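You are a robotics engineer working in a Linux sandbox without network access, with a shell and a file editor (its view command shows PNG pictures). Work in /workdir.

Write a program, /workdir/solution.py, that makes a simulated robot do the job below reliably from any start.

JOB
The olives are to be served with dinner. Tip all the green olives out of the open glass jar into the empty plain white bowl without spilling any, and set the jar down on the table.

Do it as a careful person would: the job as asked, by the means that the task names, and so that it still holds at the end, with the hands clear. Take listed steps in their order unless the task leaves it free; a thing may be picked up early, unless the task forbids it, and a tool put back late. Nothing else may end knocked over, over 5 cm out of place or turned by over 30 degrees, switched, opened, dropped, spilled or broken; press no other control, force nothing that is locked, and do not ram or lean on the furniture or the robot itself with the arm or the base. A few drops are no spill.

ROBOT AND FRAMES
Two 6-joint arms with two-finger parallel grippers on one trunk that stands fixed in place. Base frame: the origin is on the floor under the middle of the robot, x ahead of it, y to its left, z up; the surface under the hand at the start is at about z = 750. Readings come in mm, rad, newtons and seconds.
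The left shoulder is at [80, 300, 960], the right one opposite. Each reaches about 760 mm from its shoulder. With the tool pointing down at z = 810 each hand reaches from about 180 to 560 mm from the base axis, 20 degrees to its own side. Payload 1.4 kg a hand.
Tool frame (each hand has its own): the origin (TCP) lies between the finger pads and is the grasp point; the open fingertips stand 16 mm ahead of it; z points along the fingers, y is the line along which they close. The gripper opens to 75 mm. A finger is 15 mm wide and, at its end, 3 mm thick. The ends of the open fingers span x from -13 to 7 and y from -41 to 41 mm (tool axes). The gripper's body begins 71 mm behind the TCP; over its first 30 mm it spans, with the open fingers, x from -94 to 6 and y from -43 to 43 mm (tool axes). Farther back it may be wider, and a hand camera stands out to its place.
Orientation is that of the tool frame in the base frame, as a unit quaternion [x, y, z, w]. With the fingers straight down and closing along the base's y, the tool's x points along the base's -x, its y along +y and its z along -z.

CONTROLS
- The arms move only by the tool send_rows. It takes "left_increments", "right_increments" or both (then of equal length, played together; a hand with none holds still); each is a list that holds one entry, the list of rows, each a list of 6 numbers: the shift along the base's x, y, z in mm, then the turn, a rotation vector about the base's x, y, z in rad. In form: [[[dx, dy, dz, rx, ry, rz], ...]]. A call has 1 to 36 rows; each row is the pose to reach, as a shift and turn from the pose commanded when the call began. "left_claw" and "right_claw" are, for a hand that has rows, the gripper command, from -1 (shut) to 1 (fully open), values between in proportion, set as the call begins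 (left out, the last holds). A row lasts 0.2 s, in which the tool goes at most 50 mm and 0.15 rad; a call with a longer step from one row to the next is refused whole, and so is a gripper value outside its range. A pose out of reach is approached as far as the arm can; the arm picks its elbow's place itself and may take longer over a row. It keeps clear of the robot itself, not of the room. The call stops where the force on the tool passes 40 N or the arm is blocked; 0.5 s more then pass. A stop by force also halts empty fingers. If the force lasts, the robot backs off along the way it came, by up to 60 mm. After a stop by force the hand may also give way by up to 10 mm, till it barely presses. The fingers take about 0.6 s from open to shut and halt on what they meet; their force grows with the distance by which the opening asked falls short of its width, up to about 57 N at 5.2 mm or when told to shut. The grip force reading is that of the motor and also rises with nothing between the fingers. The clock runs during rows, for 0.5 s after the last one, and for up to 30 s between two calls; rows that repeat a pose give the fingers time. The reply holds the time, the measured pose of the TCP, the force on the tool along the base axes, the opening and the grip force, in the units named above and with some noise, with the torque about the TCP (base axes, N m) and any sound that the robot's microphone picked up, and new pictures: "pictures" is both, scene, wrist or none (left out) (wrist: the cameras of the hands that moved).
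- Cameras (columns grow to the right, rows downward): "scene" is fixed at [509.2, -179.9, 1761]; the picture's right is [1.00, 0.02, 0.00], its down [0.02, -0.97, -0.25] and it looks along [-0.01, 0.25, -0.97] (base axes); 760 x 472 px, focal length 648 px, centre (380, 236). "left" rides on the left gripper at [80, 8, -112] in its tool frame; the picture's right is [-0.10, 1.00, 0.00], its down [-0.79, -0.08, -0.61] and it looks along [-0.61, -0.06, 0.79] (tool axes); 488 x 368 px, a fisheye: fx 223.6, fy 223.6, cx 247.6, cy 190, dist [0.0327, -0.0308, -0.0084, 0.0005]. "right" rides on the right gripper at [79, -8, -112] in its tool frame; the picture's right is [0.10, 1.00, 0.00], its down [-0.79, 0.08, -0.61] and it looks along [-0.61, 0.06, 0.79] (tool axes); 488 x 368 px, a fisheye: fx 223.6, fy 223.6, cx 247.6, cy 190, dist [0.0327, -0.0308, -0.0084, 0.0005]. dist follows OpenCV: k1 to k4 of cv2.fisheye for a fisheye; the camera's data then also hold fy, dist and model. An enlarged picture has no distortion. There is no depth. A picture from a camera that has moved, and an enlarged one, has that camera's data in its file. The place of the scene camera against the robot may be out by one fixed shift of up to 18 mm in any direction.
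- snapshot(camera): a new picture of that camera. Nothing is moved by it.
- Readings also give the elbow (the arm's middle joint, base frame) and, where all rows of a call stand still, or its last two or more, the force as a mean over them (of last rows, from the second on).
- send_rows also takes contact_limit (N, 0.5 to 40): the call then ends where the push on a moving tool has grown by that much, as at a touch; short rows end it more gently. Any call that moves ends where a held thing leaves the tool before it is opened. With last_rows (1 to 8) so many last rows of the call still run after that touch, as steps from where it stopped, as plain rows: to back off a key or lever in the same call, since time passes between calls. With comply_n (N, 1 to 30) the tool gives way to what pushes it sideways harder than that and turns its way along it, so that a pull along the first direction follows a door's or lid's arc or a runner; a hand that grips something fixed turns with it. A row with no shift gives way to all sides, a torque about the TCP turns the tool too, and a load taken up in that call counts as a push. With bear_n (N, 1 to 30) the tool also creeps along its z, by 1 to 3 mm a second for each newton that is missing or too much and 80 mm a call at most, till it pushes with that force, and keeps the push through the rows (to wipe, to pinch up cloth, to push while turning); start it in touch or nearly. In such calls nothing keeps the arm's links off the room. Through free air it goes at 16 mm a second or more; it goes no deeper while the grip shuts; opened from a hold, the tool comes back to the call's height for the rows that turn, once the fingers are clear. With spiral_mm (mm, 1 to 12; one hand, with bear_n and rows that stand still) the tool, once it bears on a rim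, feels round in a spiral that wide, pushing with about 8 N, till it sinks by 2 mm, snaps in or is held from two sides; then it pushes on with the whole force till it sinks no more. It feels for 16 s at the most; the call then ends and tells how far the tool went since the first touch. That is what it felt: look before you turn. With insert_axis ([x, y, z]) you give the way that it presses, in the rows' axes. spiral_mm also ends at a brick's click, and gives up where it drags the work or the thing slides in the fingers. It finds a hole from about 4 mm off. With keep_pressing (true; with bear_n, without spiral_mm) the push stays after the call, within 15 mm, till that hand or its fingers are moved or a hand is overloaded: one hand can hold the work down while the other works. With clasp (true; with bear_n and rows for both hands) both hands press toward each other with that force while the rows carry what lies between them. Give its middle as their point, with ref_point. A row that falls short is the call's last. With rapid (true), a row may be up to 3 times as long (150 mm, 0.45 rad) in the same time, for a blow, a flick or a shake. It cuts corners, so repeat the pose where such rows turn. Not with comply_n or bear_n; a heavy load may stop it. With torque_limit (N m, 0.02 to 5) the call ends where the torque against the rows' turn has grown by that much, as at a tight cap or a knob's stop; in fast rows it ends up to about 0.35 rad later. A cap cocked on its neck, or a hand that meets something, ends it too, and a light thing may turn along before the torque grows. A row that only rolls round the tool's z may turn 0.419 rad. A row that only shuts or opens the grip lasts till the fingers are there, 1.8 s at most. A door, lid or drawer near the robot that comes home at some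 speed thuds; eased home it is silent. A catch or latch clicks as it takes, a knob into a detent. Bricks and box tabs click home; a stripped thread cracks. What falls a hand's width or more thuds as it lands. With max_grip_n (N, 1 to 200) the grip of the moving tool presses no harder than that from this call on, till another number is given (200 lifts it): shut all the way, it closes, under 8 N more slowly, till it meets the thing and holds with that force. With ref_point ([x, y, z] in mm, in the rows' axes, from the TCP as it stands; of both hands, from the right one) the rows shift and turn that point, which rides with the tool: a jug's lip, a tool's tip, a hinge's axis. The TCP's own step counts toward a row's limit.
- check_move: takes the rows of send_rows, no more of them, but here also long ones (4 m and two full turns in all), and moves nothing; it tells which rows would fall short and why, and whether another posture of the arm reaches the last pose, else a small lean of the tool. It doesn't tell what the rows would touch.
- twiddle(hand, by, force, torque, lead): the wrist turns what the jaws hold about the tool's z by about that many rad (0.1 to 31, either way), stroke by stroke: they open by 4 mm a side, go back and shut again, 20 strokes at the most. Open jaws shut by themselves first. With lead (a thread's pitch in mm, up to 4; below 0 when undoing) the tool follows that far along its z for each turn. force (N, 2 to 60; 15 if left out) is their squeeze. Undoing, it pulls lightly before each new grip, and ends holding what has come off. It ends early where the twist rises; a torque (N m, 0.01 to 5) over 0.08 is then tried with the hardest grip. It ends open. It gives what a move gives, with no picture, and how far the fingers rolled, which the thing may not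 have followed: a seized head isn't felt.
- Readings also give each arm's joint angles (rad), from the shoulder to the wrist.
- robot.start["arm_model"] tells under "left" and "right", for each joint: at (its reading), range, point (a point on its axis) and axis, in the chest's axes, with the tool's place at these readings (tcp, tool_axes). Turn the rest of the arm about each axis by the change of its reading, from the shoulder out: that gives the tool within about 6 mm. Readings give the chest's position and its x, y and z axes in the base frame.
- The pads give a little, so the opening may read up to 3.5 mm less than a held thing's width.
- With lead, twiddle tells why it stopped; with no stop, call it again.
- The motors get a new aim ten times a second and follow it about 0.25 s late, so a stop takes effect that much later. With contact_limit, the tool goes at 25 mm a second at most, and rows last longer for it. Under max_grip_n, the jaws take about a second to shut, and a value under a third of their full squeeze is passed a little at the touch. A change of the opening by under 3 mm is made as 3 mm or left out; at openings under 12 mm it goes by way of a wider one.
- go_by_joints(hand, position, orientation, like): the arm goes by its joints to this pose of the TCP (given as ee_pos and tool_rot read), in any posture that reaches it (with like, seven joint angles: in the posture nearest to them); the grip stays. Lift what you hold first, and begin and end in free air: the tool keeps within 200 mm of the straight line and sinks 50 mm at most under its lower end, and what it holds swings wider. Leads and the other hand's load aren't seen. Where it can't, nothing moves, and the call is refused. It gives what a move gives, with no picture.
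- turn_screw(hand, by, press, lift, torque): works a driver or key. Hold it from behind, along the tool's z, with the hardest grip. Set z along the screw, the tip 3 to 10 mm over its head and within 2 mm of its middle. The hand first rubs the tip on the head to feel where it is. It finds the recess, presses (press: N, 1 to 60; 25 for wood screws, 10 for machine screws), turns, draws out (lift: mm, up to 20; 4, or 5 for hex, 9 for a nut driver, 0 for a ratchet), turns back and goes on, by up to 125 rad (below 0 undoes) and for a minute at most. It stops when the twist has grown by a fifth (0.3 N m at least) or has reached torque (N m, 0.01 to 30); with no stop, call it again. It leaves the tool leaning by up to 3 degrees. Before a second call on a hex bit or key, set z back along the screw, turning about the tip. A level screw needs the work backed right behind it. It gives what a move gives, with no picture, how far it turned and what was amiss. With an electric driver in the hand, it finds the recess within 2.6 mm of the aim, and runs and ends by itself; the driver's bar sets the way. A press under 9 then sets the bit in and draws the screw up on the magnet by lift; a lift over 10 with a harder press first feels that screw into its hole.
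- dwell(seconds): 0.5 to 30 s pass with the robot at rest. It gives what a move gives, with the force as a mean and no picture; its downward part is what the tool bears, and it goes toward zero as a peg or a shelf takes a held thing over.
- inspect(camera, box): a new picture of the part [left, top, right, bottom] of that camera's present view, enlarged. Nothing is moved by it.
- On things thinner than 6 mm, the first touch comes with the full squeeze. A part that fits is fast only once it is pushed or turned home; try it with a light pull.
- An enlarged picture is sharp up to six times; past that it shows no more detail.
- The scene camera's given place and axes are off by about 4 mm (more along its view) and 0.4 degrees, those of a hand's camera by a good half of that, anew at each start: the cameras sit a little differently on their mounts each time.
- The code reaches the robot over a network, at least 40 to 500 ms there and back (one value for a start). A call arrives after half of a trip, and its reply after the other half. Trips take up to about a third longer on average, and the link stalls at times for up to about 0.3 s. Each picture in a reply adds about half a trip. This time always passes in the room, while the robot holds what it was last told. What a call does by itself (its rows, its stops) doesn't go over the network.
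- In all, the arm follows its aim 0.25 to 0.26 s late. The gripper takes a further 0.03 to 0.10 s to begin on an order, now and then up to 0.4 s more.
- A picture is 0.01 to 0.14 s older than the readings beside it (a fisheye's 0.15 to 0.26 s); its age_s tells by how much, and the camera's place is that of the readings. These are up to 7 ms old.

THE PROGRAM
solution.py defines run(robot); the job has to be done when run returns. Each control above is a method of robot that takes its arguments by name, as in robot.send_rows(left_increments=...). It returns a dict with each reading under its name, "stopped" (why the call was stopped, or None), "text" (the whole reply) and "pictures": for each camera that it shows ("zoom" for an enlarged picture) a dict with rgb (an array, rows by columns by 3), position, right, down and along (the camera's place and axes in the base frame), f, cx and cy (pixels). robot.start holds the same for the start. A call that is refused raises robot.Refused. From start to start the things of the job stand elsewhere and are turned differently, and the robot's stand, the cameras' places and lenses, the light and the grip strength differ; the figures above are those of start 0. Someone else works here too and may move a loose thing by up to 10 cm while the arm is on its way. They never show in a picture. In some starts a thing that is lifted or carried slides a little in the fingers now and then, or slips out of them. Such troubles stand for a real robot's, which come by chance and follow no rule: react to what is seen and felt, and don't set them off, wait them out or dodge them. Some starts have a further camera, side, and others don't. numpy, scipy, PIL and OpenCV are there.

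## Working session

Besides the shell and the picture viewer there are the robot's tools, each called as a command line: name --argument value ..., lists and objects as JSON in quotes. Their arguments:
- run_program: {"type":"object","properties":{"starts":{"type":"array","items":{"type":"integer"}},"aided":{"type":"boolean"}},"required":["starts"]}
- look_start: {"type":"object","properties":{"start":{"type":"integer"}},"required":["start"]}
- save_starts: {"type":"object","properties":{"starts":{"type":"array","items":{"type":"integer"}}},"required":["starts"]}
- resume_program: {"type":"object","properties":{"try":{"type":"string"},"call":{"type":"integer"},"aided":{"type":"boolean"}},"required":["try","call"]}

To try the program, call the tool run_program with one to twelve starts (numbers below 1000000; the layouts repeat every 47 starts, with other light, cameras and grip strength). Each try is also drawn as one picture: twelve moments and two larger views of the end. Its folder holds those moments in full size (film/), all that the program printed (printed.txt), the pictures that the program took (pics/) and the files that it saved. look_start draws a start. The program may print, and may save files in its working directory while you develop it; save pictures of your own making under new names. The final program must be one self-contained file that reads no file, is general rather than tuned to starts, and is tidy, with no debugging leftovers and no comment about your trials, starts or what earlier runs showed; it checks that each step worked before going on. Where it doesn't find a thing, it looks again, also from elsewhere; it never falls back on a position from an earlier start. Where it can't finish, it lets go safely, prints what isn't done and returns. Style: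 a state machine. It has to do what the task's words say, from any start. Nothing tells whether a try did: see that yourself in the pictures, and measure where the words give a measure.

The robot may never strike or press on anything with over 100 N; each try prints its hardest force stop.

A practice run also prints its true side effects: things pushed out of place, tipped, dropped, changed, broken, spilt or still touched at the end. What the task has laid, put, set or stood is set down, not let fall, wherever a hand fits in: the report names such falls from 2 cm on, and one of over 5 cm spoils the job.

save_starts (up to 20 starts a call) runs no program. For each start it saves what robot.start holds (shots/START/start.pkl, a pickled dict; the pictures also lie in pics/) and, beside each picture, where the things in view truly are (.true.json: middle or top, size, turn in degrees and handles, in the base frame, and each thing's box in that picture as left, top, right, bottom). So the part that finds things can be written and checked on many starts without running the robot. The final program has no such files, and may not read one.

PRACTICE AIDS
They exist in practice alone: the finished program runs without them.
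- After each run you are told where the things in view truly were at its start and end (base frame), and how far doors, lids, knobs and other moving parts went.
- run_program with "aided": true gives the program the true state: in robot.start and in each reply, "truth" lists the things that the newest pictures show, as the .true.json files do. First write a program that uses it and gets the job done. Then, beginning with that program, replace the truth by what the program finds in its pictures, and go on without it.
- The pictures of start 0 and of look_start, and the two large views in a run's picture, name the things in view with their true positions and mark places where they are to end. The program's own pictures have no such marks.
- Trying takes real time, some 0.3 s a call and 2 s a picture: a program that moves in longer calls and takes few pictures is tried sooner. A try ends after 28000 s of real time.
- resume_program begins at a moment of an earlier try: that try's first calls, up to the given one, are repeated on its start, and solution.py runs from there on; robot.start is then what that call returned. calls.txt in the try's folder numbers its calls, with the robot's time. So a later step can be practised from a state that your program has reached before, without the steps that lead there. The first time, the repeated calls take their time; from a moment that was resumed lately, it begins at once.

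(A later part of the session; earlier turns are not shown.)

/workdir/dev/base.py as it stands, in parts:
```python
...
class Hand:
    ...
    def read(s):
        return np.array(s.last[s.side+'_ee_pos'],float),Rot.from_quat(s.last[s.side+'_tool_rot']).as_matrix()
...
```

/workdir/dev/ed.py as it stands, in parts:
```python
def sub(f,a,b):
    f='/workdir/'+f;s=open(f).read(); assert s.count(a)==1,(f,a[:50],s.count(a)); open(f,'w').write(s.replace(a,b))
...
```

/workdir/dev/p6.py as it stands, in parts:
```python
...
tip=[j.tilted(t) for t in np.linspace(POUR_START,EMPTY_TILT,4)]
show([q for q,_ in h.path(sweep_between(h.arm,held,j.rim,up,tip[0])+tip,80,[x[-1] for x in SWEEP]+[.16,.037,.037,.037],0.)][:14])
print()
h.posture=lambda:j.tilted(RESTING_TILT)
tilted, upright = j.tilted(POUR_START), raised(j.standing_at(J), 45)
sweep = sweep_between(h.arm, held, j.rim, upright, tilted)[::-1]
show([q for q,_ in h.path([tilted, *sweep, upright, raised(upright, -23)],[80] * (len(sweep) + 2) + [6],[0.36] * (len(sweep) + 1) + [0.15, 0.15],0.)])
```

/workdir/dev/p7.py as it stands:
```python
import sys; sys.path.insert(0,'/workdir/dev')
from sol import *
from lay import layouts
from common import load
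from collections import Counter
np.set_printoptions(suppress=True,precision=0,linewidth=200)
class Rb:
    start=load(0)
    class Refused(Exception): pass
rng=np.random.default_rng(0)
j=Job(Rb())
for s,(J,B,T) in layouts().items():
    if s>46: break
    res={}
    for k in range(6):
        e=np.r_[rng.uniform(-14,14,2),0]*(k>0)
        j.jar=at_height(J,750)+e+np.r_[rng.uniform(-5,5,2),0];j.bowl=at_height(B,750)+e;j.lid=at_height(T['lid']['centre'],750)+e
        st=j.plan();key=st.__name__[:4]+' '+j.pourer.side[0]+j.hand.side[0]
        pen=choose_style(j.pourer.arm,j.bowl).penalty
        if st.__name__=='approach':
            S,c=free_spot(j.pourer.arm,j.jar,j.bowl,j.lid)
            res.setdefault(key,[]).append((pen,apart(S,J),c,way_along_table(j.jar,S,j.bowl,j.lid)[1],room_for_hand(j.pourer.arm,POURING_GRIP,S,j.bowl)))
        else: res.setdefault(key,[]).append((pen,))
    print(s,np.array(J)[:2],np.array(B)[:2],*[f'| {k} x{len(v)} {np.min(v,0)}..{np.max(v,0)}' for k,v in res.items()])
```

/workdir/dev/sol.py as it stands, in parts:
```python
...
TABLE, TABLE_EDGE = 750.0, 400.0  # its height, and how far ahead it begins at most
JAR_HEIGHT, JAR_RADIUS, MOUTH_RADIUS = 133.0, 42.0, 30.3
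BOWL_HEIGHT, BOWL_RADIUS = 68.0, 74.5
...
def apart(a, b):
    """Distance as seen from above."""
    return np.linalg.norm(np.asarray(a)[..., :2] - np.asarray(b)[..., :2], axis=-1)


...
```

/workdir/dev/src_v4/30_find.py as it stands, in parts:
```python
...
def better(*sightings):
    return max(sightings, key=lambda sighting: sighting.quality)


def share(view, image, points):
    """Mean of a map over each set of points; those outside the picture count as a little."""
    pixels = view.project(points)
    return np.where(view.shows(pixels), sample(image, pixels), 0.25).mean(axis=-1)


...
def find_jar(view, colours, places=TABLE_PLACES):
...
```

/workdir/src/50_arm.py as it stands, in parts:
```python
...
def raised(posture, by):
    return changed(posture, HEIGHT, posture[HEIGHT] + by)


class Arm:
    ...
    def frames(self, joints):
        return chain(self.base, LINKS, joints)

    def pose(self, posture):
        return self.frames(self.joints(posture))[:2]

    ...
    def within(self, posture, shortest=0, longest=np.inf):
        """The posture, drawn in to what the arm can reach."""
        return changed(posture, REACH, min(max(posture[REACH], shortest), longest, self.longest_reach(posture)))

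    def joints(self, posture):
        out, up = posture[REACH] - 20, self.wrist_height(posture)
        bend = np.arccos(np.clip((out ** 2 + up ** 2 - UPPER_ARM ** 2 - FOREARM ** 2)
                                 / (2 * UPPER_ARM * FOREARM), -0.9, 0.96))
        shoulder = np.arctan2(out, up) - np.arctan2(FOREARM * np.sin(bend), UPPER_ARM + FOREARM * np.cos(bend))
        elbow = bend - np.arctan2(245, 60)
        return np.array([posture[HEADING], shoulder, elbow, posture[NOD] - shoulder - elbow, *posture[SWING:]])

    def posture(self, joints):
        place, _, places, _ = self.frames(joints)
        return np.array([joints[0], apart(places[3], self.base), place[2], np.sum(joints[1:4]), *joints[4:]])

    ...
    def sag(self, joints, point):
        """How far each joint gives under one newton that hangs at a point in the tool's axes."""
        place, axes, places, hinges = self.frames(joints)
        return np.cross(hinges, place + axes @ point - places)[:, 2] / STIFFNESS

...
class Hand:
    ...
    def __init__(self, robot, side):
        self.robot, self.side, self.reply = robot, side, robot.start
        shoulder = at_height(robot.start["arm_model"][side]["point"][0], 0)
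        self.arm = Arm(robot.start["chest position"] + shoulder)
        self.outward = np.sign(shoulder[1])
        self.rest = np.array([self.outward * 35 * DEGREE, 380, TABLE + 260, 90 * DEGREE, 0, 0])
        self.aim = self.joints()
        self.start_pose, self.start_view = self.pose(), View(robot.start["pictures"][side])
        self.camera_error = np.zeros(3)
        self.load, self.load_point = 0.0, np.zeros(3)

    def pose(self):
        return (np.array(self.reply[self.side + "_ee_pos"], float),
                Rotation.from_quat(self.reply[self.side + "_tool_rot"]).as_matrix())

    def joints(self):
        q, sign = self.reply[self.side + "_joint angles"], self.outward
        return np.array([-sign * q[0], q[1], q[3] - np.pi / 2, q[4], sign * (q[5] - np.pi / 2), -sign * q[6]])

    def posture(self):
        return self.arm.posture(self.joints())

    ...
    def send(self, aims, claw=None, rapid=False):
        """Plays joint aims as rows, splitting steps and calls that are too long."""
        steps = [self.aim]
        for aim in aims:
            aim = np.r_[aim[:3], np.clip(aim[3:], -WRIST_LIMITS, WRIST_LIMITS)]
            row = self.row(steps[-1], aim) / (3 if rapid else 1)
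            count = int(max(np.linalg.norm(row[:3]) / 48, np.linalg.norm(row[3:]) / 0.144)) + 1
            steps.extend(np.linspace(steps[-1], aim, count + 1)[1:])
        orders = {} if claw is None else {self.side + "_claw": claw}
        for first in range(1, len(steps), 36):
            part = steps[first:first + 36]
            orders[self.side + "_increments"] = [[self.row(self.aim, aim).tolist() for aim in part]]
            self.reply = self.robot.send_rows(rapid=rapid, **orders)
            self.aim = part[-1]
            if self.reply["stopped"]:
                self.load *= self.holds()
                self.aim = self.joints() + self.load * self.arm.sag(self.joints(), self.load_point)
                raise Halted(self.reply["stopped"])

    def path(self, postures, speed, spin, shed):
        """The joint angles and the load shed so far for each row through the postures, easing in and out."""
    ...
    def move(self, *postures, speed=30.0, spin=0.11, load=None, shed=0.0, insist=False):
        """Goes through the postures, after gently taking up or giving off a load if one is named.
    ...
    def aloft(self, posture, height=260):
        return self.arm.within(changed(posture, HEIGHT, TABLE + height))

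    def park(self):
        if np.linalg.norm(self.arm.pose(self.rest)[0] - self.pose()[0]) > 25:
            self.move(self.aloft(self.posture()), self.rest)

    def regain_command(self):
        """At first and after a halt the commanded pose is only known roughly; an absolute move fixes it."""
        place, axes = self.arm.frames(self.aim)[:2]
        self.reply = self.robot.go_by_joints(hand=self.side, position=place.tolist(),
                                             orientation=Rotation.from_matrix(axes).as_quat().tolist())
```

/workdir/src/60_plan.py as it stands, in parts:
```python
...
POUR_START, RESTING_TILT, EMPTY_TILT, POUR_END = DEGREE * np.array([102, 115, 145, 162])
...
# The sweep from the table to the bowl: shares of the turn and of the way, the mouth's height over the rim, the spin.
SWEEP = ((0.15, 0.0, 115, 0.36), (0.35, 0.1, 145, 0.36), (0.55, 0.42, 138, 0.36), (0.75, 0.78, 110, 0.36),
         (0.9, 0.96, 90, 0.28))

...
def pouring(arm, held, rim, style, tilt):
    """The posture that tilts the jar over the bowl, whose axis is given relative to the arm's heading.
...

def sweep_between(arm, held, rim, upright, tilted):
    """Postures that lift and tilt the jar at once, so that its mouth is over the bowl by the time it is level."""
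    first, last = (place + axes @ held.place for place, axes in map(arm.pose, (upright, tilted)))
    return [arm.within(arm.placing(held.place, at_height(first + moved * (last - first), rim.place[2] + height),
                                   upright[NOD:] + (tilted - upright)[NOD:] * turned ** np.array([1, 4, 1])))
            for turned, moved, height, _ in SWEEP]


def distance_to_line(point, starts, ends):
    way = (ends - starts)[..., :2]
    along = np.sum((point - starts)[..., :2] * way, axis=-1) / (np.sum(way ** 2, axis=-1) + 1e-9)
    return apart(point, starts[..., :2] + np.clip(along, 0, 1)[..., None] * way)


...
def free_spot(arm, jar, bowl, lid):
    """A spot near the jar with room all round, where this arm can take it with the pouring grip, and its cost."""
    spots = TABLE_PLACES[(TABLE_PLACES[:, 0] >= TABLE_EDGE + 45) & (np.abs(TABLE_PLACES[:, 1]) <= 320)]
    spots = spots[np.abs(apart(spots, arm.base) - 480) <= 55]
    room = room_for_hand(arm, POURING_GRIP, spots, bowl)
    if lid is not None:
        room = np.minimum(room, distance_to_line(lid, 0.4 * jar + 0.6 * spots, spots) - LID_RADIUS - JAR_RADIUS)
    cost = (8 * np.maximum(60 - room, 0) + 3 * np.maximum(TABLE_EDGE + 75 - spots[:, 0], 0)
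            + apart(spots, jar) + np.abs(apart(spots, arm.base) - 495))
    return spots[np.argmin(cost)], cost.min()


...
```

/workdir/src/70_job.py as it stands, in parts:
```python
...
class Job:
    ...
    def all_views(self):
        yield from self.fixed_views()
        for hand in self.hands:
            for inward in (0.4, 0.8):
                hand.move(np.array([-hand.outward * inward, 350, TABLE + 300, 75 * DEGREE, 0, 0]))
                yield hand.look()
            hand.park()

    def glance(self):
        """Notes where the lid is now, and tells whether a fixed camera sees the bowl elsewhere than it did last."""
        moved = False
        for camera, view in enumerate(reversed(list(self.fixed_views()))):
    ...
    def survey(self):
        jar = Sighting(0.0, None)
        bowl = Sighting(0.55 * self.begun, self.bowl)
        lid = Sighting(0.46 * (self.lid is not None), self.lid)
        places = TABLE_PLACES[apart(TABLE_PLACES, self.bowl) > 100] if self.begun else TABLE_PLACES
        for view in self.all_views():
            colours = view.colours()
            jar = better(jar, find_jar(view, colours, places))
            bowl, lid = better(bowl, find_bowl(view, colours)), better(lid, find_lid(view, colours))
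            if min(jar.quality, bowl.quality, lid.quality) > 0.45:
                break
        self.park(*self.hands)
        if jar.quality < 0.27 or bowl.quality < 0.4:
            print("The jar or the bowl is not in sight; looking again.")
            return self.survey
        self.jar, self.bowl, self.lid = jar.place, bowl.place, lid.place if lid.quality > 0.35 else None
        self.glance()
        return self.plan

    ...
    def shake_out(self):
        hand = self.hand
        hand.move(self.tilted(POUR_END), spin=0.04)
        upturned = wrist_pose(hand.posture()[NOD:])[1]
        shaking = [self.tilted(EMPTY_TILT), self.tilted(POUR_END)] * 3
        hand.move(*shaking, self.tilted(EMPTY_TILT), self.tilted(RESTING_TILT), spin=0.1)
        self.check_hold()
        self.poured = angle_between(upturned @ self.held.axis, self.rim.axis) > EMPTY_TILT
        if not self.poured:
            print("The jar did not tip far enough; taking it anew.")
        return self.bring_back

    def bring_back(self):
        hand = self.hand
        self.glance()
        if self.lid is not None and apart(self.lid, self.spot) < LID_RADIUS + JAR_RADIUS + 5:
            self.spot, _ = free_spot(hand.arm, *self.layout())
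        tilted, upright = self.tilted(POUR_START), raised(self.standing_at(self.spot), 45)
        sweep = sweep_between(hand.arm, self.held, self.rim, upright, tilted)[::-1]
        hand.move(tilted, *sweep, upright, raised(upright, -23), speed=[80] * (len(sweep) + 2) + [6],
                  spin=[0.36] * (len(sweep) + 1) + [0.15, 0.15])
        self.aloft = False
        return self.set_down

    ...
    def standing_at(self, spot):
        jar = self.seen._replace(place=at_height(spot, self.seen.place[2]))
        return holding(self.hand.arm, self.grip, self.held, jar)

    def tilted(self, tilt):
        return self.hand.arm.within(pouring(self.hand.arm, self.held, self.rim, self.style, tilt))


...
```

```bash
cd /workdir; cat src/40_fit.py; ls runs/049_start44/pics runs/049_start44/film
```

```text
# ---------------------------------------------------------------- close looks with a hand's camera

# Arcs on the neck: depth below the mouth, radius, first and last angle in degrees from the camera's side, number of
# points, and how far outward the lighter side of the edge lies.
NECK_EDGES = ((1.2, 31.5, 0, 351, 40, 1.2), (1.2, 29.1, 0, 351, 40, -1.2),    # rim
              (7.5, 31.0, -70, 70, 12, 1.0),                                  # thread
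              (13.0, 32.0, -70, 70, 8, -0.9), (14.5, 33.5, -90, 90, 8, 0.9),  # flange
              (16.5, 29.0, 125, 235, 14, 0.9), (19.0, 28.0, 125, 235, 14, -0.9),  # flange from inside
              (26.0, 29.0, 125, 235, 12, 2.0),                                # top of the olives
              (27.0, 34.0, -70, 70, 14, -2.5), (36.5, 38.5, -95, 95, 18, 2.5))  # shoulder
# From (height, radius) to (height, radius), with the number of points and their weight.
JAR_FLANKS = (((10, 41.6), (94, 41.6), 28, 1.0), ((100, 40.3), (111, 33.6), 6, 1.5),
              ((119, 31.9), (131, 32.2), 5, 1.0), ((60, 45.5), (94, 45.5), 8, -0.7),
              ((118, 37.5), (131, 36.5), 4, -1.0))
# Edges of an open finger, in the tool's axes.
FINGER_EDGES = (((2, 37.4, 16), (-4, 37.4, 16)), ((-7, 37.5, 14), (-16, 37.5, 5)),
                ((6.5, 40.6, 12), (6.5, 43.4, -5)), ((5.7, 38.6, 16), (5.7, 40.2, 16)))


def neck_likeness(view, grey, mouths, axis):
    """From -1 to 1: how clearly the edges of the neck show from aslant above, for each of the mouths."""
    look = unit(np.reshape(mouths, (-1, 3)).mean(axis=0) - view.place)
    side = unit(np.cross(axis, look))
    points, steps = [], []
    for below, radius, first, last, count, step in NECK_EDGES:
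        outward = arc(np.linspace(first, last, count) * DEGREE, np.cross(axis, side), side)
        points.append(radius * outward - below * axis)
        steps.append(step * unit(np.cross(look, np.cross(axis, outward))))
    light, dark = (view.project(mouths[..., None, :] + np.vstack(points) + sign * np.vstack(steps)) for sign in (1, -1))
    return np.mean(np.tanh((sample(grey, light) - sample(grey, dark)) / 0.2) * view.shows(light), axis=-1)


def neck_image(view, mouth):
    millimetre = view.focal[0] / np.linalg.norm(mouth - view.place)
    return view.logarithm(max(0.6 * millimetre, 0.8), 10)[..., 1].copy()


def fit_slide(view, jar):
    """Finds the mouth of a jar that may have slid along its axis."""
    frame = np.array([-jar.axis, unit(np.cross(jar.axis, jar.place - view.place))])
    mouths = jar.place + lattice(np.arange(-4, 12, 0.25), np.arange(-5, 5.1, 0.5)) @ frame
    values = neck_likeness(view, neck_image(view, jar.place), mouths, jar.axis)
    return Sighting(values.max(), mouths[np.argmax(values)], jar.axis)


def fit_mouth(view, mouth, axes, reach, depth):
    """Finds the jar's mouth near one of the axes, within reach across the line of sight and depth along it."""
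    look = unit(mouth - view.place)
    side = unit(np.cross(axes[0], look))
    frame = np.array([3 * look, side, np.cross(look, side)])
    grey = neck_image(view, mouth)
    across = np.arange(-reach, reach + 0.1, 1.0 if reach <= 10 else 1.5)
    mouths = mouth + lattice(np.arange(-depth, depth + 0.1, 4.0) / 3, across, across) @ frame

    def score(places, axis):
        return neck_likeness(view, grey, places, axis) - 0.03 * ((places - mouth) @ look / depth) ** 2
    found = []
    for k in np.argsort([-score(mouths, axis) for axis in axes], axis=None)[:8]:
        start, axis = mouths[k % len(mouths)], axes[k // len(mouths)]

        def pose(x):
            return start + x[:3] @ frame, unit(axis + 0.03 * (x[3] * side + x[4] * np.cross(side, axis)))
        x, quality = climb(lambda x: score(*pose(x)) - 0.002 * x[3:] @ x[3:], 5, 0.6)
        found.append(Sighting(quality, *pose(x)))
    return better(*found)


def outline_of(curves):
    """Points, tangents and weights from pairs of a curve and its weight."""
    return (np.vstack([points for points, _ in curves]),
            np.vstack([unit(np.gradient(points, axis=0)) for points, _ in curves]),
            np.concatenate([np.full(len(points), weight) for points, weight in curves]))


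def jar_outline(mouth, axis, eye):
    """The jar's outline from the side. Edges just outside it count against it."""
    foot = mouth - JAR_HEIGHT * axis
    level = (eye - foot) @ axis
    toward = eye - foot - level * axis
    distance = np.linalg.norm(toward)
    toward = toward / distance
    side = np.cross(axis, toward)

    def curve(height, radius, angle):
        return foot + np.outer(height, axis) + np.reshape(radius, (-1, 1)) * arc(angle, toward, side)

    curves = []
    for (h0, r0), (h1, r1), count, weight in JAR_FLANKS:
        height, radius = np.linspace(h0, h1, count), np.linspace(r0, r1, count)
        angle = np.arccos(np.clip((radius + (r0 - r1) / (h1 - h0) * (height - level)) / distance, -0.95, 0.95))
        curves += [(curve(height, radius, sign * angle), weight) for sign in (1, -1)]
    near = np.linspace(-1.2, 1.2, 20)
    top = near if level < JAR_HEIGHT else near + np.pi
    return outline_of(curves + [(curve(132.5, 31.3, top), 1.0), (curve(137.0, 32.5, top), -1.0),
                                (curve(115.5, 34.0, near), 0.7), (curve(2.0, 40.5, near), 0.4)])


def bowl_outline(rim, axis, eye):
    """The bowl from aslant: its rim, the far side of the ring on its bottom and its flank, which is part of a ball."""
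    side = unit(np.cross(axis, eye - rim))
    away = np.cross(axis, side)
    middle, radius = rim + 3.2 * axis, 73.7
    look, sine = unit(middle - eye), radius / np.linalg.norm(middle - eye)
    flank = np.sqrt(1 - sine ** 2) * arc(np.linspace(-1, 1, 20), np.cross(look, side), side) - sine * look
    return outline_of([(rim - 1.4 * axis + 73.2 * spokes(64, axis), 1.0), (middle + radius * flank, 1.0),
                       (rim - 57.1 * axis + 32.6 * arc(np.linspace(-1.5, 1.5, 24), away, side), 1.0)])


def sweep(view, outlines, reach):
    """For each outline its best score and the shift in the picture, of up to reach pixels, that gives it."""
    gx, gy = (g[::2, ::2] for g in view.gradient(2.0))
    n = int(reach / 2)
    maps = [np.pad(edge_strength(gx, gy, -np.sin(a), np.cos(a)).astype(np.float32), 2 * n + 1)
            for a in np.arange(16) * np.pi / 16]
    found = []
    for points, tangents, weights in outlines:
        pixels = view.project(points)
        way = view.project(points + 0.1 * tangents) - pixels
        slants = np.round(np.arctan2(way[:, 1], way[:, 0]) * 16 / np.pi).astype(int) % 16
        total = np.zeros((2 * n + 1, 2 * n + 1), np.float32)
        for (u, v), slant, weight in zip(np.round(pixels / 2).astype(int), slants, weights):
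            if -n <= u < gx.shape[1] + n and -n <= v < gx.shape[0] + n:
                total += weight * maps[slant][v + n + 1:v + 3 * n + 2, u + n + 1:u + 3 * n + 2]
        v, u = np.unravel_index(np.argmax(total), total.shape)
        found.append((total[v, u], 2.0 * np.array([u - n, v - n])))
    return found


def fit_outline(view, outline, top, reach, offsets):
    """Finds the top of an upright thing within reach across the line of sight.

    Each offset to try holds a distance along that line, a roll round it and a nod towards the camera.
    """
    eye = view.place
    look = unit(top - eye)
    side = unit(np.cross(UP, look))
    frame = np.array([2.5 * look, side, np.cross(look, side)])
    guesses = [(top + farther * look, turn(roll * look + nod * side) @ UP) for farther, roll, nod in offsets]
    swept = sweep(view, [outline(*guess, eye) for guess in guesses], reach * view.focal[0] / np.linalg.norm(top - eye))
    found = []
    for k in np.argsort([-score for score, _ in swept])[:4]:
        place, axis = guesses[k]
        middle = place - 45 * axis
        ray = np.append((view.project(middle) + swept[k][1] - view.centre) / view.focal, 1) @ view.axes
        R = turn_between(middle - eye, ray)
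        place, axis = eye + R @ (place - eye), R @ axis
        for blur in (2.5, 1.3):
            def pose(x):
                return place + x[:3] @ frame, unit(axis + 0.012 * x[3] * side + 0.03 * x[4] * np.cross(side, axis))

            def score(x):
                points, tangents, weights = outline(*pose(x), eye)
                return view.edges(points, tangents, blur) @ weights / weights[weights > 0].sum()
            x, quality = climb(score, 5, blur / 2)
            place, axis = pose(x)
        found.append(Sighting(quality, place, axis))
    return better(*found)


def fit_jar(view, mouth, reach):
    offsets = lattice(np.arange(-reach, reach + 0.1, 3.5), np.linspace(-0.07, 0.07, 5), [-0.1, -0.04, 0.02])
    return fit_outline(view, jar_outline, mouth, reach, offsets)


def fit_bowl(view, rim):
    offsets = lattice(np.arange(-36, 37, 8), np.linspace(-0.12, 0.12, 5), np.linspace(-0.2, 0.2, 9))
    return fit_outline(view.facing(rim, 1.5, 440), bowl_outline, rim, 70, offsets)


def fit_fingers(view, position, axes):
    """By how much, in the tool's axes, the open fingers seem shifted: the error of the camera's mount."""
    curves = [np.linspace(a, b, 6) * [1, sign, 1] for a, b in FINGER_EDGES for sign in (1, -1)]
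    points = np.vstack(curves) @ axes.T + position
    tangents = np.vstack([unit(np.gradient(curve, axis=0)) for curve in curves]) @ axes.T
    look = unit(points.mean(axis=0) - view.place)
    frame = np.array([2.5 * look, axes[:, 1], np.cross(look, axes[:, 1])])
    shifts = lattice(np.arange(-2, 2.1), np.arange(-6, 6.1, 0.5), np.arange(-6, 6.1, 0.5)) @ frame
    shift = shifts[np.argmax(view.edges(points + shifts[:, None], tangents, 1.5).mean(axis=1))]
    x, quality = climb(lambda x: view.edges(points + shift + x @ frame, tangents, 1.5).mean(), 3, 0.4)
    return Sighting(quality, (shift + x @ frame) @ axes)


runs/049_start44/film:
00_0s.png
01_11s.png
02_23s.png
03_40s.png
04_51s.png
05_67s.png
06_80s.png
07_102s.png
08_116s.png
09_139s.png
10_154s.png
11_169s.png

runs/049_start44/pics:
000_left.json
000_left.png
000_right.json
000_right.png
000_scene.json
000_scene.png
000_side.json
000_side.png
001_zoom.json
001_zoom.png
005_zoom.json
005_zoom.png
009_scene.json
009_scene.png
011_scene.json
011_scene.png
012_side.json
012_side.png
016_zoom.json
016_zoom.png
017_scene.json
017_scene.png
018_side.json
018_side.png
020_zoom.json
020_zoom.png
023_zoom.json
023_zoom.png
025_zoom.json
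025_zoom.png
040_scene.json
040_scene.png
042_scene.json
042_scene.png
043_side.json
043_side.png
047_zoom.json
047_zoom.png
051_zoom.json
051_zoom.png
052_scene.json
052_scene.png
053_side.json
053_side.png
055_zoom.json
055_zoom.png
058_zoom.json
058_zoom.png
060_zoom.json
060_zoom.png
063_zoom.json
063_zoom.png
065_scene.json
065_scene.png
066_side.json
066_side.png
067_zoom.json
067_zoom.png
073_zoom.json
073_zoom.png
074_scene.json
074_scene.png
075_side.json
075_side.png
077_zoom.json
077_zoom.png
083_zoom.json
083_zoom.png
087_scene.json
087_scene.png
```

```bash
cd /workdir; cat dev/build.sh; ls -lt dev src | head -50; for f in $(ls -t src/x* dev/x* 2>/dev/null| head -4); do echo "--- $f"; tail -n 25 $f | cut -c1-200; done
```

```text
#!/bin/bash
# build.sh [dev]  -> solution.py
cd /workdir
cat src/[1-9]*.py > solution.py
cp solution.py dev/sol.py
if [ -n "$1" ]; then cat dev/$1.py >> solution.py; fi
python3 -m py_compile solution.py && wc -l solution.py
dev:
total 552
-rw-r--r-- 1 agent agent   1124 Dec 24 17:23 p7.py
-rw-r--r-- 1 agent agent   1565 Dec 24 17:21 p6.py
-rw-r--r-- 1 agent agent  58020 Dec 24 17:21 sol.py
-rw-r--r-- 1 agent agent    603 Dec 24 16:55 endv.py
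-rw-r--r-- 1 agent agent    576 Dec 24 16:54 g3.py
-rw-r--r-- 1 agent agent   2587 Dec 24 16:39 p5.py
-rw-r--r-- 1 agent agent   1428 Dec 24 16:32 h5.py
-rw-r--r-- 1 agent agent   1554 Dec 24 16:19 h3.py
drwxr-xr-x 2 agent agent   4096 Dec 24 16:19 src_v4
-rw-r--r-- 1 agent agent   1865 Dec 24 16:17 h4.py
-rw-r--r-- 1 agent agent   1224 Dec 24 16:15 h2.py
-rw-r--r-- 1 agent agent 201805 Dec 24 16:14 h1.pkl
-rw-r--r-- 1 agent agent   1750 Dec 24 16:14 h1.py
-rw-r--r-- 1 agent agent   6337 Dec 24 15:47 x13.py
-rw-r--r-- 1 agent agent   1009 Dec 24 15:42 g2.py
-rw-r--r-- 1 agent agent   5565 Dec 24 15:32 x12.py
-rw-r--r-- 1 agent agent   4894 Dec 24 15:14 x11.py
-rw-r--r-- 1 agent agent   4707 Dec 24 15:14 logw.py
-rw-r--r-- 1 agent agent   1245 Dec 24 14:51 b3.py
drwxr-xr-x 2 agent agent   4096 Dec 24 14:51 src_v3
-rw-r--r-- 1 agent agent   2346 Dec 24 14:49 b2.py
-rw-r--r-- 1 agent agent   2724 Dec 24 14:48 b1.py
-rw-r--r-- 1 agent agent   4623 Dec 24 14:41 x10.py
-rw-r--r-- 1 agent agent   4287 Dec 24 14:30 x9.py
drwxr-xr-x 2 agent agent   4096 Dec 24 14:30 src_v2
-rw-r--r-- 1 agent agent   1239 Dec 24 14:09 ov.py
drwxr-xr-x 2 agent agent   4096 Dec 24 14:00 src_v1
-rw-r--r-- 1 agent agent   1065 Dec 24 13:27 x8.py
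-rw-r--r-- 1 agent agent   1279 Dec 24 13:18 x7.py
-rw-r--r-- 1 agent agent   1292 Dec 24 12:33 x6.py
-rw-r--r-- 1 agent agent   1206 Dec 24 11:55 x5.py
-rwxr-xr-x 1 agent agent    332 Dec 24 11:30 lg.sh
-rw-r--r-- 1 agent agent    271 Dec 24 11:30 ed.py
-rw-r--r-- 1 agent agent   2868 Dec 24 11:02 x4.py
-rw-r--r-- 1 agent agent   2251 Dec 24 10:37 x3.py
-rw-r--r-- 1 agent agent    979 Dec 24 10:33 x2.py
-rw-r--r-- 1 agent agent   1280 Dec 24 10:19 x1.py
-rw-r--r-- 1 agent agent   1992 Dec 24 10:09 p4.py
-rw-r--r-- 1 agent agent   1253 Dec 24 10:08 p3.py
-rwxr-xr-x 1 agent agent    224 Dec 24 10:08 build.sh
-rw-r--r-- 1 agent agent   1095 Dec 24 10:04 q6.py
-rw-r--r-- 1 agent agent    801 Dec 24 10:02 q5.py
-rw-r--r-- 1 agent agent    413 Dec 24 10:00 q4.py
-rw-r--r-- 1 agent agent   1230 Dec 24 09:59 q3.py
-rw-r--r-- 1 agent agent   1163 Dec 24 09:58 q2.py
-rw-r--r-- 1 agent agent   1177 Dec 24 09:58 q1.py
-rw-r--r-- 1 agent agent  20324 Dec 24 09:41 base.py
-rw-r--r-- 1 agent agent   1204 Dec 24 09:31 p2.py
--- dev/x13.py
_rec = Job.recover
def recover(self):
    if _T and _T.get("jar of green olives", {}).get("tilt", 0) > 25 and not self.hand.load: return None
    return _rec(self)
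Job.recover = recover
def _rel(self, tag):
    h = self.hand; r = self.robot.snapshot(camera=h.side); c = h.in_base(self.held); t = _T["jar of green olives"]
    print(tag, "true-read", np.round(t["centre"] - (c.place - 67 * c.axis)), "tilt", round(angle_between(c.axis, UP) / DEGREE), t["tilt"], "F", h.reply[h.side + "_contact_force"], np.round(h.joints() 
def pour(self):
    hand = self.hand; _rel(self, "lift")
    self.begun = self.aloft = True
    tipping = [self.tilted(tilt) for tilt in np.linspace(POUR_START, EMPTY_TILT, 4)]
    hand.move(*sweep_between(hand.arm, self.held, self.rim, hand.posture(), tipping[0]), tipping[0], speed=80, spin=[spin for *_, spin in SWEEP] + [0.16])
    _rel(self, "swept"); hand.send([hand.aim] * 3); _rel(self, "held")
    hand.move(*tipping, spin=0.037); _rel(self, "tipped")
    return self.shake_out
Job.pour = pour
def bring_back(self):
    hand = self.hand; _rel(self, "rest")
    tilted, upright = self.tilted(POUR_START), raised(self.standing_at(self.spot), 65)
    hand.move(tilted, *sweep_between(hand.arm, self.held, self.rim, upright, tilted)[:0:-1], upright, speed=80, spin=0.36)
    _rel(self, "back"); hand.reply = self.robot.dwell(seconds=1); _rel(self, "dwelt"); hand.send([hand.aim] * 3); _rel(self, "held"); hand.move(raised(upright, -20), speed=5); _rel(self, "lower")
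    self.aloft = False
    return self.set_down
Job.bring_back = bring_back
--- dev/x12.py
Hand.fingers = _f
def run(robot):
    global _JOB
    for t in robot.start.get("truth") or []: _T[t["name"]] = t
    _JOB = Job(_Spy(robot)); _JOB.run()
    for n in ("jar of green olives", "cereal bowl"): _log(_T.get(n))
    _log(list(_T))

_rec = Job.recover
def recover(self):
    if _T and _T.get("jar of green olives", {}).get("tilt", 0) > 25 and not self.hand.load: return None
    return _rec(self)
Job.recover = recover
_bb = Job.bring_back
def bring_back(self):
    if not self.poured: return _bb(self)
    h = self.hand; self.glance()
    print("test from call", self.robot.n)
    self.rim = self.rim._replace(place=at_height(self.spot, self.rim.place[2] + 20)); self.style = choose_style(h.arm, self.spot)
    h.move(self.tilted(RESTING_TILT)); top = self.tilted(170 * DEGREE); h.move(top)
    for k in range(2):
        h.move(*[changed(top, ROLL, top[ROLL] + a) for a in (0.6, -0.6) * 3], top, speed=80, spin=0.36)
    h.send([h.aim + h.arm.joints(raised(top, z)) - h.arm.joints(top) for z in (50, 50, 0, 0) * 4], rapid=True)
    self.robot.dwell(seconds=2)
Job.bring_back = bring_back
--- dev/x11.py
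        if _JOB.aloft and _T.get("cereal bowl") and _JOB.rim:
            up = turn_about(2, self.posture()[0]) @ _JOB.rim.axis; Q = turn_between(up, UP) @ R
            mine = p + Q @ (_JOB.held.place - 67 * _JOB.held.axis) - (_JOB.rim.place - 34 * UP)
            true = np.array(_T["jar of green olives"]["centre"]) - _T["cereal bowl"]["centre"]
            _log("   AIM true-mine (out, left, up)", (true - mine) @ turn_about(2, self.posture()[0]), "tilt mine %.0f true %.0f" % (angle_between(Q @ _JOB.held.axis, UP) / DEGREE, _T["jar of green ol
                 "rim-true", (_JOB.rim.place - 34 * UP - _T["cereal bowl"]["centre"]) @ turn_about(2, self.posture()[0]))
        _log(f"   #{self.robot.n} move t {self.reply['clock']} n {_T.get('rows')}", p, "err", p - self.arm.pose(postures[-1])[0], "wr", self.posture()[3:] / DEGREE,
             f"sag {Rotation.from_matrix(R @ self.arm.frames(self.aim)[1].T).magnitude():.3f} W {self.load:.1f} gap {self.gap()}", _truth())
Hand.move = _m
_fingers = Hand.fingers
def _f(self, claw):
    _fingers(self, claw); _log(f"   #{self.robot.n} fingers", claw, self.gap(), self.reply[self.side + "_gripper_force"], self.pose()[0], _truth())
Hand.fingers = _f
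def run(robot):
    global _JOB
    for t in robot.start.get("truth") or []: _T[t["name"]] = t
    _JOB = Job(_Spy(robot)); _JOB.run()
    for n in ("jar of green olives", "cereal bowl"): _log(_T.get(n))
    _log(list(_T))

_rec = Job.recover
def recover(self):
    if _T and _T.get("jar of green olives", {}).get("tilt", 0) > 25 and not self.hand.load: return None
    return _rec(self)
Job.recover = recover
--- dev/x10.py
def _f(self, claw):
    _fingers(self, claw); _log(f"   #{self.robot.n} fingers", claw, self.gap(), self.reply[self.side + "_gripper_force"], self.pose()[0], _truth())
Hand.fingers = _f
def run(robot):
    global _JOB
    for t in robot.start.get("truth") or []: _T[t["name"]] = t
    _JOB = Job(_Spy(robot)); _JOB.run()
    for n in ("jar of green olives", "cereal bowl"): _log(_T.get(n))
    _log(list(_T))

def fit_bowl(view, near, reach):
    return Sighting(1.0, np.array(_T["cereal bowl"]["centre"], float) + [0, 0, 34 + 8])
_rec = Job.recover
def recover(self):
    if _T["jar of green olives"]["tilt"] > 25 and not self.hand.load: return None
    return _rec(self)
Job.recover = recover

_plan = Job.plan
def plan(self):
    _plan(self); self.hand, self.grip = self.pourer, POURING_GRIP
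    v = View(self.robot.start["pictures"]["scene"]); px = v.project(self.bowl + 40 * UP + 95 * spokes(16))
    self.robot.inspect(camera="scene", box=np.r_[px.min(0), px.max(0)].astype(int).tolist())
    self.rehearse()
Job.plan = plan
```

```bash
cd /workdir; cp -r src dev/src_v5; python3 - <<'EOF'
import sys; sys.path.insert(0,'dev')
from ed import *
import inspect; print(inspect.getsource(sub))
A,P,J='src/50_arm.py','src/60_plan.py','src/70_job.py'
sub(A,"""        self.aim = self.joints()
        self.start_pose""","""        self.aim, self.aim_known = self.joints(), False
        self.start_pose""")
sub(A,"""                self.aim = self.joints() + self.load * self.arm.sag(self.joints(), self.load_point)
""","""                self.aim = self.joints() + self.load * self.arm.sag(self.joints(), self.load_point)
                self.aim_known = False
""")
sub(A,"""    def park(self):
        if np.linalg.norm(self.arm.pose(self.rest)[0] - self.pose()[0]) > 25:
            self.move(self.aloft(self.posture()), self.rest)

    def regain_command(self):
        \"\"\"At first and after a halt the commanded pose is only known roughly; an absolute move fixes it.\"\"\"
        place, axes = self.arm.frames(self.aim)[:2]
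        self.reply = self.robot.go_by_joints(hand=self.side, position=place.tolist(),
                                             orientation=Rotation.from_matrix(axes).as_quat().tolist())
""","""    def park(self):
        if np.linalg.norm(self.arm.pose(self.rest)[0] - self.pose()[0]) > 35:
            self.move(self.aloft(self.posture()), self.rest)
        if not self.aim_known:
            # At first and after a halt the commanded pose is only known roughly; an absolute move fixes it.
            place, axes = self.arm.frames(self.aim)[:2]
            self.reply = self.robot.go_by_joints(hand=self.side, position=place.tolist(),
                                                 orientation=Rotation.from_matrix(axes).as_quat().tolist())
            self.aim_known = True
""")
sub(J,"""            hand.park()
            hand.regain_command()
        return self.survey

    def survey""","""            hand.park()
        return self.survey

    def survey""")
sub(J,"""        for hand in self.hands:
            hand.park()
            hand.regain_command()
        self.aloft = False""","""        self.park(*self.hands)
        self.aloft = False""")
sub(J,"""            jar = better(jar, find_jar(view, colours, places))
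""","""            jar = confirmed(jar, find_jar(view, colours, places))
""")
sub('src/30_find.py',"""def share(view""","""def confirmed(earlier, later):
    \"\"\"The better sighting, but at the place of the earlier one, whose camera is more exact, if the two agree.\"\"\"
    if earlier.quality > 0.27 and apart(earlier.place, later.place) < 90:
        later = later._replace(place=earlier.place)
    return better(earlier, later)


def share(view""")
sub(P,"""    cost = (8 * np.maximum(60 - room, 0) + 3 * np.maximum(TABLE_EDGE + 75 - spots[:, 0], 0)
""","""    crossing = np.maximum(BOWL_RADIUS + JAR_RADIUS - distance_to_line(bowl, jar, spots), 0)
    cost = (8 * np.maximum(60 - room, 0) + 6 * crossing + 3 * np.maximum(TABLE_EDGE + 75 - spots[:, 0], 0)
""")
sub(P,"""SWEEP = ((0.15, 0.0, 115, 0.36), (0.35, 0.1, 145, 0.36), (0.55, 0.42, 138, 0.36), (0.75, 0.78, 110, 0.36),
         (0.9, 0.96, 90, 0.28))""","""SWEEP = ((0.15, 0.0, 122, 0.36), (0.35, 0.1, 157, 0.36), (0.55, 0.42, 149, 0.36), (0.75, 0.78, 116, 0.36),
         (0.9, 0.96, 91, 0.28))
HEADROOM = 45.0  # how much higher the jar goes back, since the arm dips as it draws in""")
sub(J,"""        hand.move(*shaking, self.tilted(EMPTY_TILT), self.tilted(RESTING_TILT), spin=0.1)""",
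"""        hand.move(*shaking, self.tilted(EMPTY_TILT), self.tilted(RESTING_TILT, HEADROOM), spin=0.1)""")
sub(J,"""        tilted, upright = self.tilted(POUR_START), raised(self.standing_at(self.spot), 45)
        sweep = sweep_between(hand.arm, self.held, self.rim, upright, tilted)[::-1]
        hand.move(tilted, *sweep, upright, raised(upright, -23), speed=[80] * (len(sweep) + 2) + [6],
""","""        tilted, upright = self.tilted(POUR_START, HEADROOM), raised(self.standing_at(self.spot), 50)
        sweep = sweep_between(hand.arm, self.held, self.rim.place[2] + HEADROOM / 2, upright, tilted)[::-1]
        hand.move(tilted, *sweep, upright, raised(upright, -28), speed=[80] * (len(sweep) + 2) + [7],
""")
sub(J,"sweep_between(hand.arm, self.held, self.rim, hand.posture()","sweep_between(hand.arm, self.held, self.rim.place[2], hand.posture()")
sub(J,"""    def tilted(self, tilt):
        return self.hand.arm.within(pouring(self.hand.arm, self.held, self.rim, self.style, tilt))""",
"""    def tilted(self, tilt, higher=0.0):
        return self.hand.arm.within(raised(pouring(self.hand.arm, self.held, self.rim, self.style, tilt), higher))""")
sub(P,"def sweep_between(arm, held, rim, upright, tilted):","def sweep_between(arm, held, rim_height, upright, tilted):")
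sub(P,"(last - first), rim.place[2] + height)","(last - first), rim_height + height)")
for f in ('dev/p5.py','dev/p6.py'):
    s=open(f).read().replace("held,j.rim,up","held,j.rim.place[2],up").replace("j.tilted(RESTING_TILT)","j.tilted(RESTING_TILT,HEADROOM)").replace("j.tilted(POUR_START), raised(j.standing_at(J), 45)","j.tilted(POUR_START,HEADROOM), raised(j.standing_at(J), 50)").replace("held, j.rim, upright","held, j.rim.place[2]+HEADROOM/2, upright").replace("-23","-28").replace("[6]","[7]");open(f,'w').write(s)
EOF
dev/build.sh; python3 dev/p6.py | awk 'NR<8||NR>14'; python3 dev/p7.py | sed 's/\. */ /g; s/  */ /g' | grep -E '^(0|21|27|28|45) '
```

```text
def sub(f,a,b):
    f='/workdir/'+f;s=open(f).read(); assert s.count(a)==1,(f,a[:50],s.count(a)); open(f,'w').write(s.replace(a,b))

1216 solution.py
Style(swing=-68, nods=(0, -10), penalty=np.float64(4.242992523383805))
[ 478. -167.  919.] tilt 6 low [ 464. -190.  781.] clr 75 [ 41.  41.  14.  23. -75. -95.]
[ 481. -163.  950.] tilt 20 low [ 492. -163.  810.] clr 44 [ 41.  37.  15.  16. -75. -93.]
[ 501. -132.  974.] tilt 40 low [ 547. -100.  845.] clr 38 [ 42.  37.   9.   3. -75. -89.]
[541. -70. 960.] tilt 60 low [612.  -6. 858.] clr 39 [ 44.  50.  -7.  -9. -74. -85.]
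[578. -11. 931.] tilt 78 low [663.  78. 863.] clr 50 [ 46.  66. -28. -19. -72. -82.]
[598.  21. 907.] tilt 93 low [626.  48. 867.] clr 48 [ 47.  78. -44. -27. -70. -80.]
[596.  19. 885.] tilt 116 low [609.  29. 856.] clr 38 [ 46.  78. -36. -45. -68. -66.]

[600.  24. 934.] tilt 108 low [610.  30. 904.] clr 85 [ 47.  73. -38. -37. -68. -73.]
[599.  23. 934.] tilt 95 low [628.  51. 895.] clr 76 [ 47.  75. -43. -27. -70. -79.]
[573. -19. 959.] tilt 75 low [657.  66. 884.] clr 68 [ 46.  61. -26. -14. -73. -83.]
[534. -80. 988.] tilt 57 low [602. -21. 880.] clr 62 [ 44.  45.  -5.  -4. -74. -86.]
[ 494. -142.  997.] tilt 37 low [ 535. -115.  866.] clr 65 [ 42.  33.  10.  10. -75. -89.]
[ 479. -165.  967.] tilt 17 low [ 485. -171.  827.] clr 58 [ 41.  34.  14.  21. -75. -93.]
[ 478. -167.  949.] tilt 7 low [ 466. -189.  811.] clr 70 [ 41.  37.  13.  28. -75. -95.]
[ 478. -167.  933.] tilt 0 low [ 455. -142.  799.] clr 87 [ 41.  40.  11.  33. -75. -96.]
[ 478. -167.  926.] tilt 0 low [ 455. -142.  793.] clr 87 [ 41.  41.  11.  31. -75. -96.]
[ 478. -167.  920.] tilt 0 low [ 455. -142.  786.] clr 88 [ 41.  42.  12.  30. -75. -96.]
[ 478. -167.  913.] tilt 0 low [ 442. -182.  779.] clr 87 [ 41.  43.  12.  29. -75. -96.]
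[ 478. -167.  908.] tilt 0 low [ 455. -142.  774.] clr 87 [ 41.  44.  12.  28. -75. -96.]
[ 478. -167.  906.] tilt 0 low [ 455. -142.  772.] clr 86 [ 41.  44.  12.  28. -75. -96.]
0 [684 201 ] [602 -66 ] | appr rl x6 [ 0 269 315 22 57 ] [ 2 277 371 22 65 ]
21 [701 189 ] [634 -25 ] | appr rl x4 [ 7 278 337 22 61 ] [ 8 282 349 22 63 ] | appr ll x2 [ 13 126 175 22 77 ] [ 14 127 177 22 77 ]
27 [685 198 ] [591 0 ] | appr ll x5 [ 2 131 406 22 26 ] [ 7 138 468 22 30 ] | appr rl x1 [ 7 278 458 22 52 ] [ 7 278 458 22 52 ]
28 [615 122 ] [617 -50 ] | appr rl x6 [ 2 167 215 22 60 ] [ 7 181 266 22 63 ]
45 [564 126 ] [769 -18 ] | appr rl x4 [ 34 129 163 22 153 ] [ 35 129 170 22 164 ] | sigh ll x2 [38 ] [43 ]
```

```bash
cd /workdir; python3 - <<'EOF'
import sys; sys.path.insert(0,'dev')
from ed import *
J='src/70_job.py'
sub(J,"raised(self.standing_at(self.spot), 50)","raised(self.standing_at(self.spot), 60)")
sub(J,"raised(upright, -28), speed=[80] * (len(sweep) + 2) + [7]","raised(upright, -38), speed=[80] * (len(sweep) + 2) + [8]")
EOF
cp dev/x11.py dev/x14.py; echo "THROW = 19.0" >> dev/x14.py; dev/build.sh x14
```

```text
1302 solution.py
```

run_program --starts '[143,144,149,171,184,218]' --aided true

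```text
start 143: the program ran to its end; ended at 120 s after 57 calls; force stops 0; side effects: none; picture: runs/050_start143/film.png
truly, at the start (base frame, mm): jar of green olives middle [485.0, 98.0, 816.0], turned 50.0 degrees; cereal bowl middle [448.0, -74.0, 784.0], turned -156.0 degrees; lid middle [500.0, 300.0, 757.0], turned -90.0 degrees; dinner fork middle [655.0, -333.0, 772.0], turned 19.0 degrees; piece of stuffing middle [713.0, -270.0, 769.0], turned -51.0 degrees; piece of stuffing middle [734.0, -277.0, 768.0], turned -90.0 degrees; place mat middle [781.0, -276.0, 752.0], turned -90.0 degrees; dinner plate middle [790.0, -284.0, 765.0], turned -90.0 degrees; stuffed squash middle [803.0, -239.0, 783.0]
truly, at the end (base frame, mm): jar of green olives middle [488.0, 97.0, 816.0], turned 44.0 degrees; cereal bowl middle [448.0, -74.0, 784.0], turned -156.0 degrees; lid middle [500.0, 300.0, 757.0], turned -90.0 degrees; dinner fork middle [655.0, -333.0, 772.0], turned 19.0 degrees
Done: the olives are in the bowl and the jar stands on the table.

start 144: the program ran to its end; ended at 114 s after 58 calls; force stops 0; side effects: pickle jar tipped; picture: runs/050_start144/film.png
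truly, at the start (base frame, mm): jar of green olives middle [534.0, 143.0, 816.0], turned -122.0 degrees; cereal bowl middle [499.0, -116.0, 784.0], turned -101.0 degrees; lid middle [550.0, 250.0, 757.0], turned -90.0 degrees; dinner fork middle [705.0, -383.0, 772.0], turned 19.0 degrees; piece of stuffing middle [763.0, -320.0, 769.0], turned -51.0 degrees; piece of stuffing middle [784.0, -327.0, 768.0], turned -90.0 degrees
truly, at the end (base frame, mm): jar of green olives middle [718.0, -231.0, 810.0], turned 140.0 degrees; cereal bowl middle [494.0, -114.0, 784.0], turned -102.0 degrees; piece of stuffing middle [764.0, -321.0, 769.0], turned -50.0 degrees; dinner fork middle [706.0, -383.0, 772.0], turned 19.0 degrees; piece of stuffing middle [785.0, -327.0, 768.0], turned -90.0 degrees; lid middle [550.0, 250.0, 757.0], turned -90.0 degrees; pint glass middle [907.0, -52.0, 829.0], turned -90.0 degrees; stuffed squash middle [854.0, -289.0, 783.0]; place mat middle [831.0, -326.0, 752.0], turned -90.0 degrees; dinner plate middle [841.0, -334.0, 765.0], turned -90.0 degrees
Trouble in 'lift': stopped in row 12 (left hand): the held thing left the tool; the commanded pose is now the measured one
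Trouble in 'pour': stopped in row 8 (left hand): the held thing left the tool; the commanded pose is now the measured one

start 149: the program ran to its end; ended at 102 s after 47 calls; force stops 0; side effects: none; picture: runs/050_start149/film.png
truly, at the start (base frame, mm): jar of green olives middle [592.0, 191.0, 816.0], turned 29.0 degrees; cereal bowl middle [517.0, -49.0, 784.0], turned 122.0 degrees; lid middle [550.0, 300.0, 757.0], turned -90.0 degrees; dinner fork middle [705.0, -333.0, 772.0], turned 19.0 degrees; piece of stuffing middle [763.0, -270.0, 769.0], turned -51.0 degrees; piece of stuffing middle [784.0, -277.0, 768.0], turned -90.0 degrees
truly, at the end (base frame, mm): jar of green olives middle [590.0, 191.0, 816.0], turned 25.0 degrees; cereal bowl middle [517.0, -49.0, 784.0], turned 122.0 degrees; lid middle [550.0, 300.0, 757.0], turned -90.0 degrees
truly, parts that move: burger sauce bottle flip lid turns from 0 (shut) to 150 (open) degrees: -0 at the start, -0 to -0 on the way, -0 at the end; tongs arm turns from 0 (shut) to 44 (open) degrees: -0 at the start, -0 to -0 on the way, -0 at the end
Done: the olives are in the bowl and the jar stands on the table.

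start 171: the program ran to its end; ended at 88 s after 42 calls; force stops 0; side effects: pickle jar tipped; picture: runs/050_start171/film.png
truly, at the start (base frame, mm): jar of green olives middle [477.0, 59.0, 816.0], turned -42.0 degrees; cereal bowl middle [601.0, -188.0, 784.0], turned 17.0 degrees; lid middle [550.0, 250.0, 757.0], turned -90.0 degrees; dinner fork middle [705.0, -383.0, 772.0], turned 19.0 degrees; piece of stuffing middle [763.0, -320.0, 769.0], turned -51.0 degrees; piece of stuffing middle [784.0, -327.0, 768.0], turned -90.0 degrees
truly, at the end (base frame, mm): jar of green olives middle [364.0, 105.0, 791.0], turned -104.0 degrees; cereal bowl middle [601.0, -188.0, 784.0], turned 17.0 degrees; lid middle [550.0, 250.0, 757.0], turned -90.0 degrees
Trouble in 'bring_back': stopped in row 8 (right hand): the held thing left the tool; the commanded pose is now the measured one

start 184: the program ran to its end; ended at 117 s after 50 calls; force stops 0; side effects: none; picture: runs/050_start184/film.png
truly, at the start (base frame, mm): jar of green olives middle [538.0, -50.0, 816.0], turned 62.0 degrees; cereal bowl middle [561.0, -237.0, 784.0], turned 165.0 degrees; lid middle [550.0, 200.0, 757.0], turned -90.0 degrees; dinner fork middle [705.0, -433.0, 772.0], turned 19.0 degrees; piece of stuffing middle [763.0, -370.0, 769.0], turned -51.0 degrees; piece of stuffing middle [784.0, -377.0, 768.0], turned -90.0 degrees
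truly, at the end (base frame, mm): jar of green olives middle [538.0, -48.0, 816.0], turned 62.0 degrees; cereal bowl middle [561.0, -237.0, 784.0], turned 165.0 degrees; lid middle [550.0, 200.0, 757.0], turned -90.0 degrees; dinner fork middle [705.0, -433.0, 772.0], turned 19.0 degrees
Done: the olives are in the bowl and the jar stands on the table.

start 218: the program ran to its end; ended at 103 s after 45 calls; force stops 0; side effects: none; picture: runs/050_start218/film.png
truly, at the start (base frame, mm): jar of green olives middle [477.0, 59.0, 816.0], turned -42.0 degrees; cereal bowl middle [601.0, -188.0, 784.0], turned 17.0 degrees; lid middle [550.0, 250.0, 757.0], turned -90.0 degrees; dinner fork middle [705.0, -383.0, 772.0], turned 19.0 degrees; piece of stuffing middle [763.0, -320.0, 769.0], turned -51.0 degrees; piece of stuffing middle [784.0, -327.0, 768.0], turned -90.0 degrees
truly, at the end (base frame, mm): jar of green olives middle [478.0, 63.0, 816.0], turned -43.0 degrees; cereal bowl middle [601.0, -188.0, 784.0], turned 17.0 degrees; lid middle [550.0, 250.0, 757.0], turned -90.0 degrees
Done: the olives are in the bowl and the jar stands on the table.
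```

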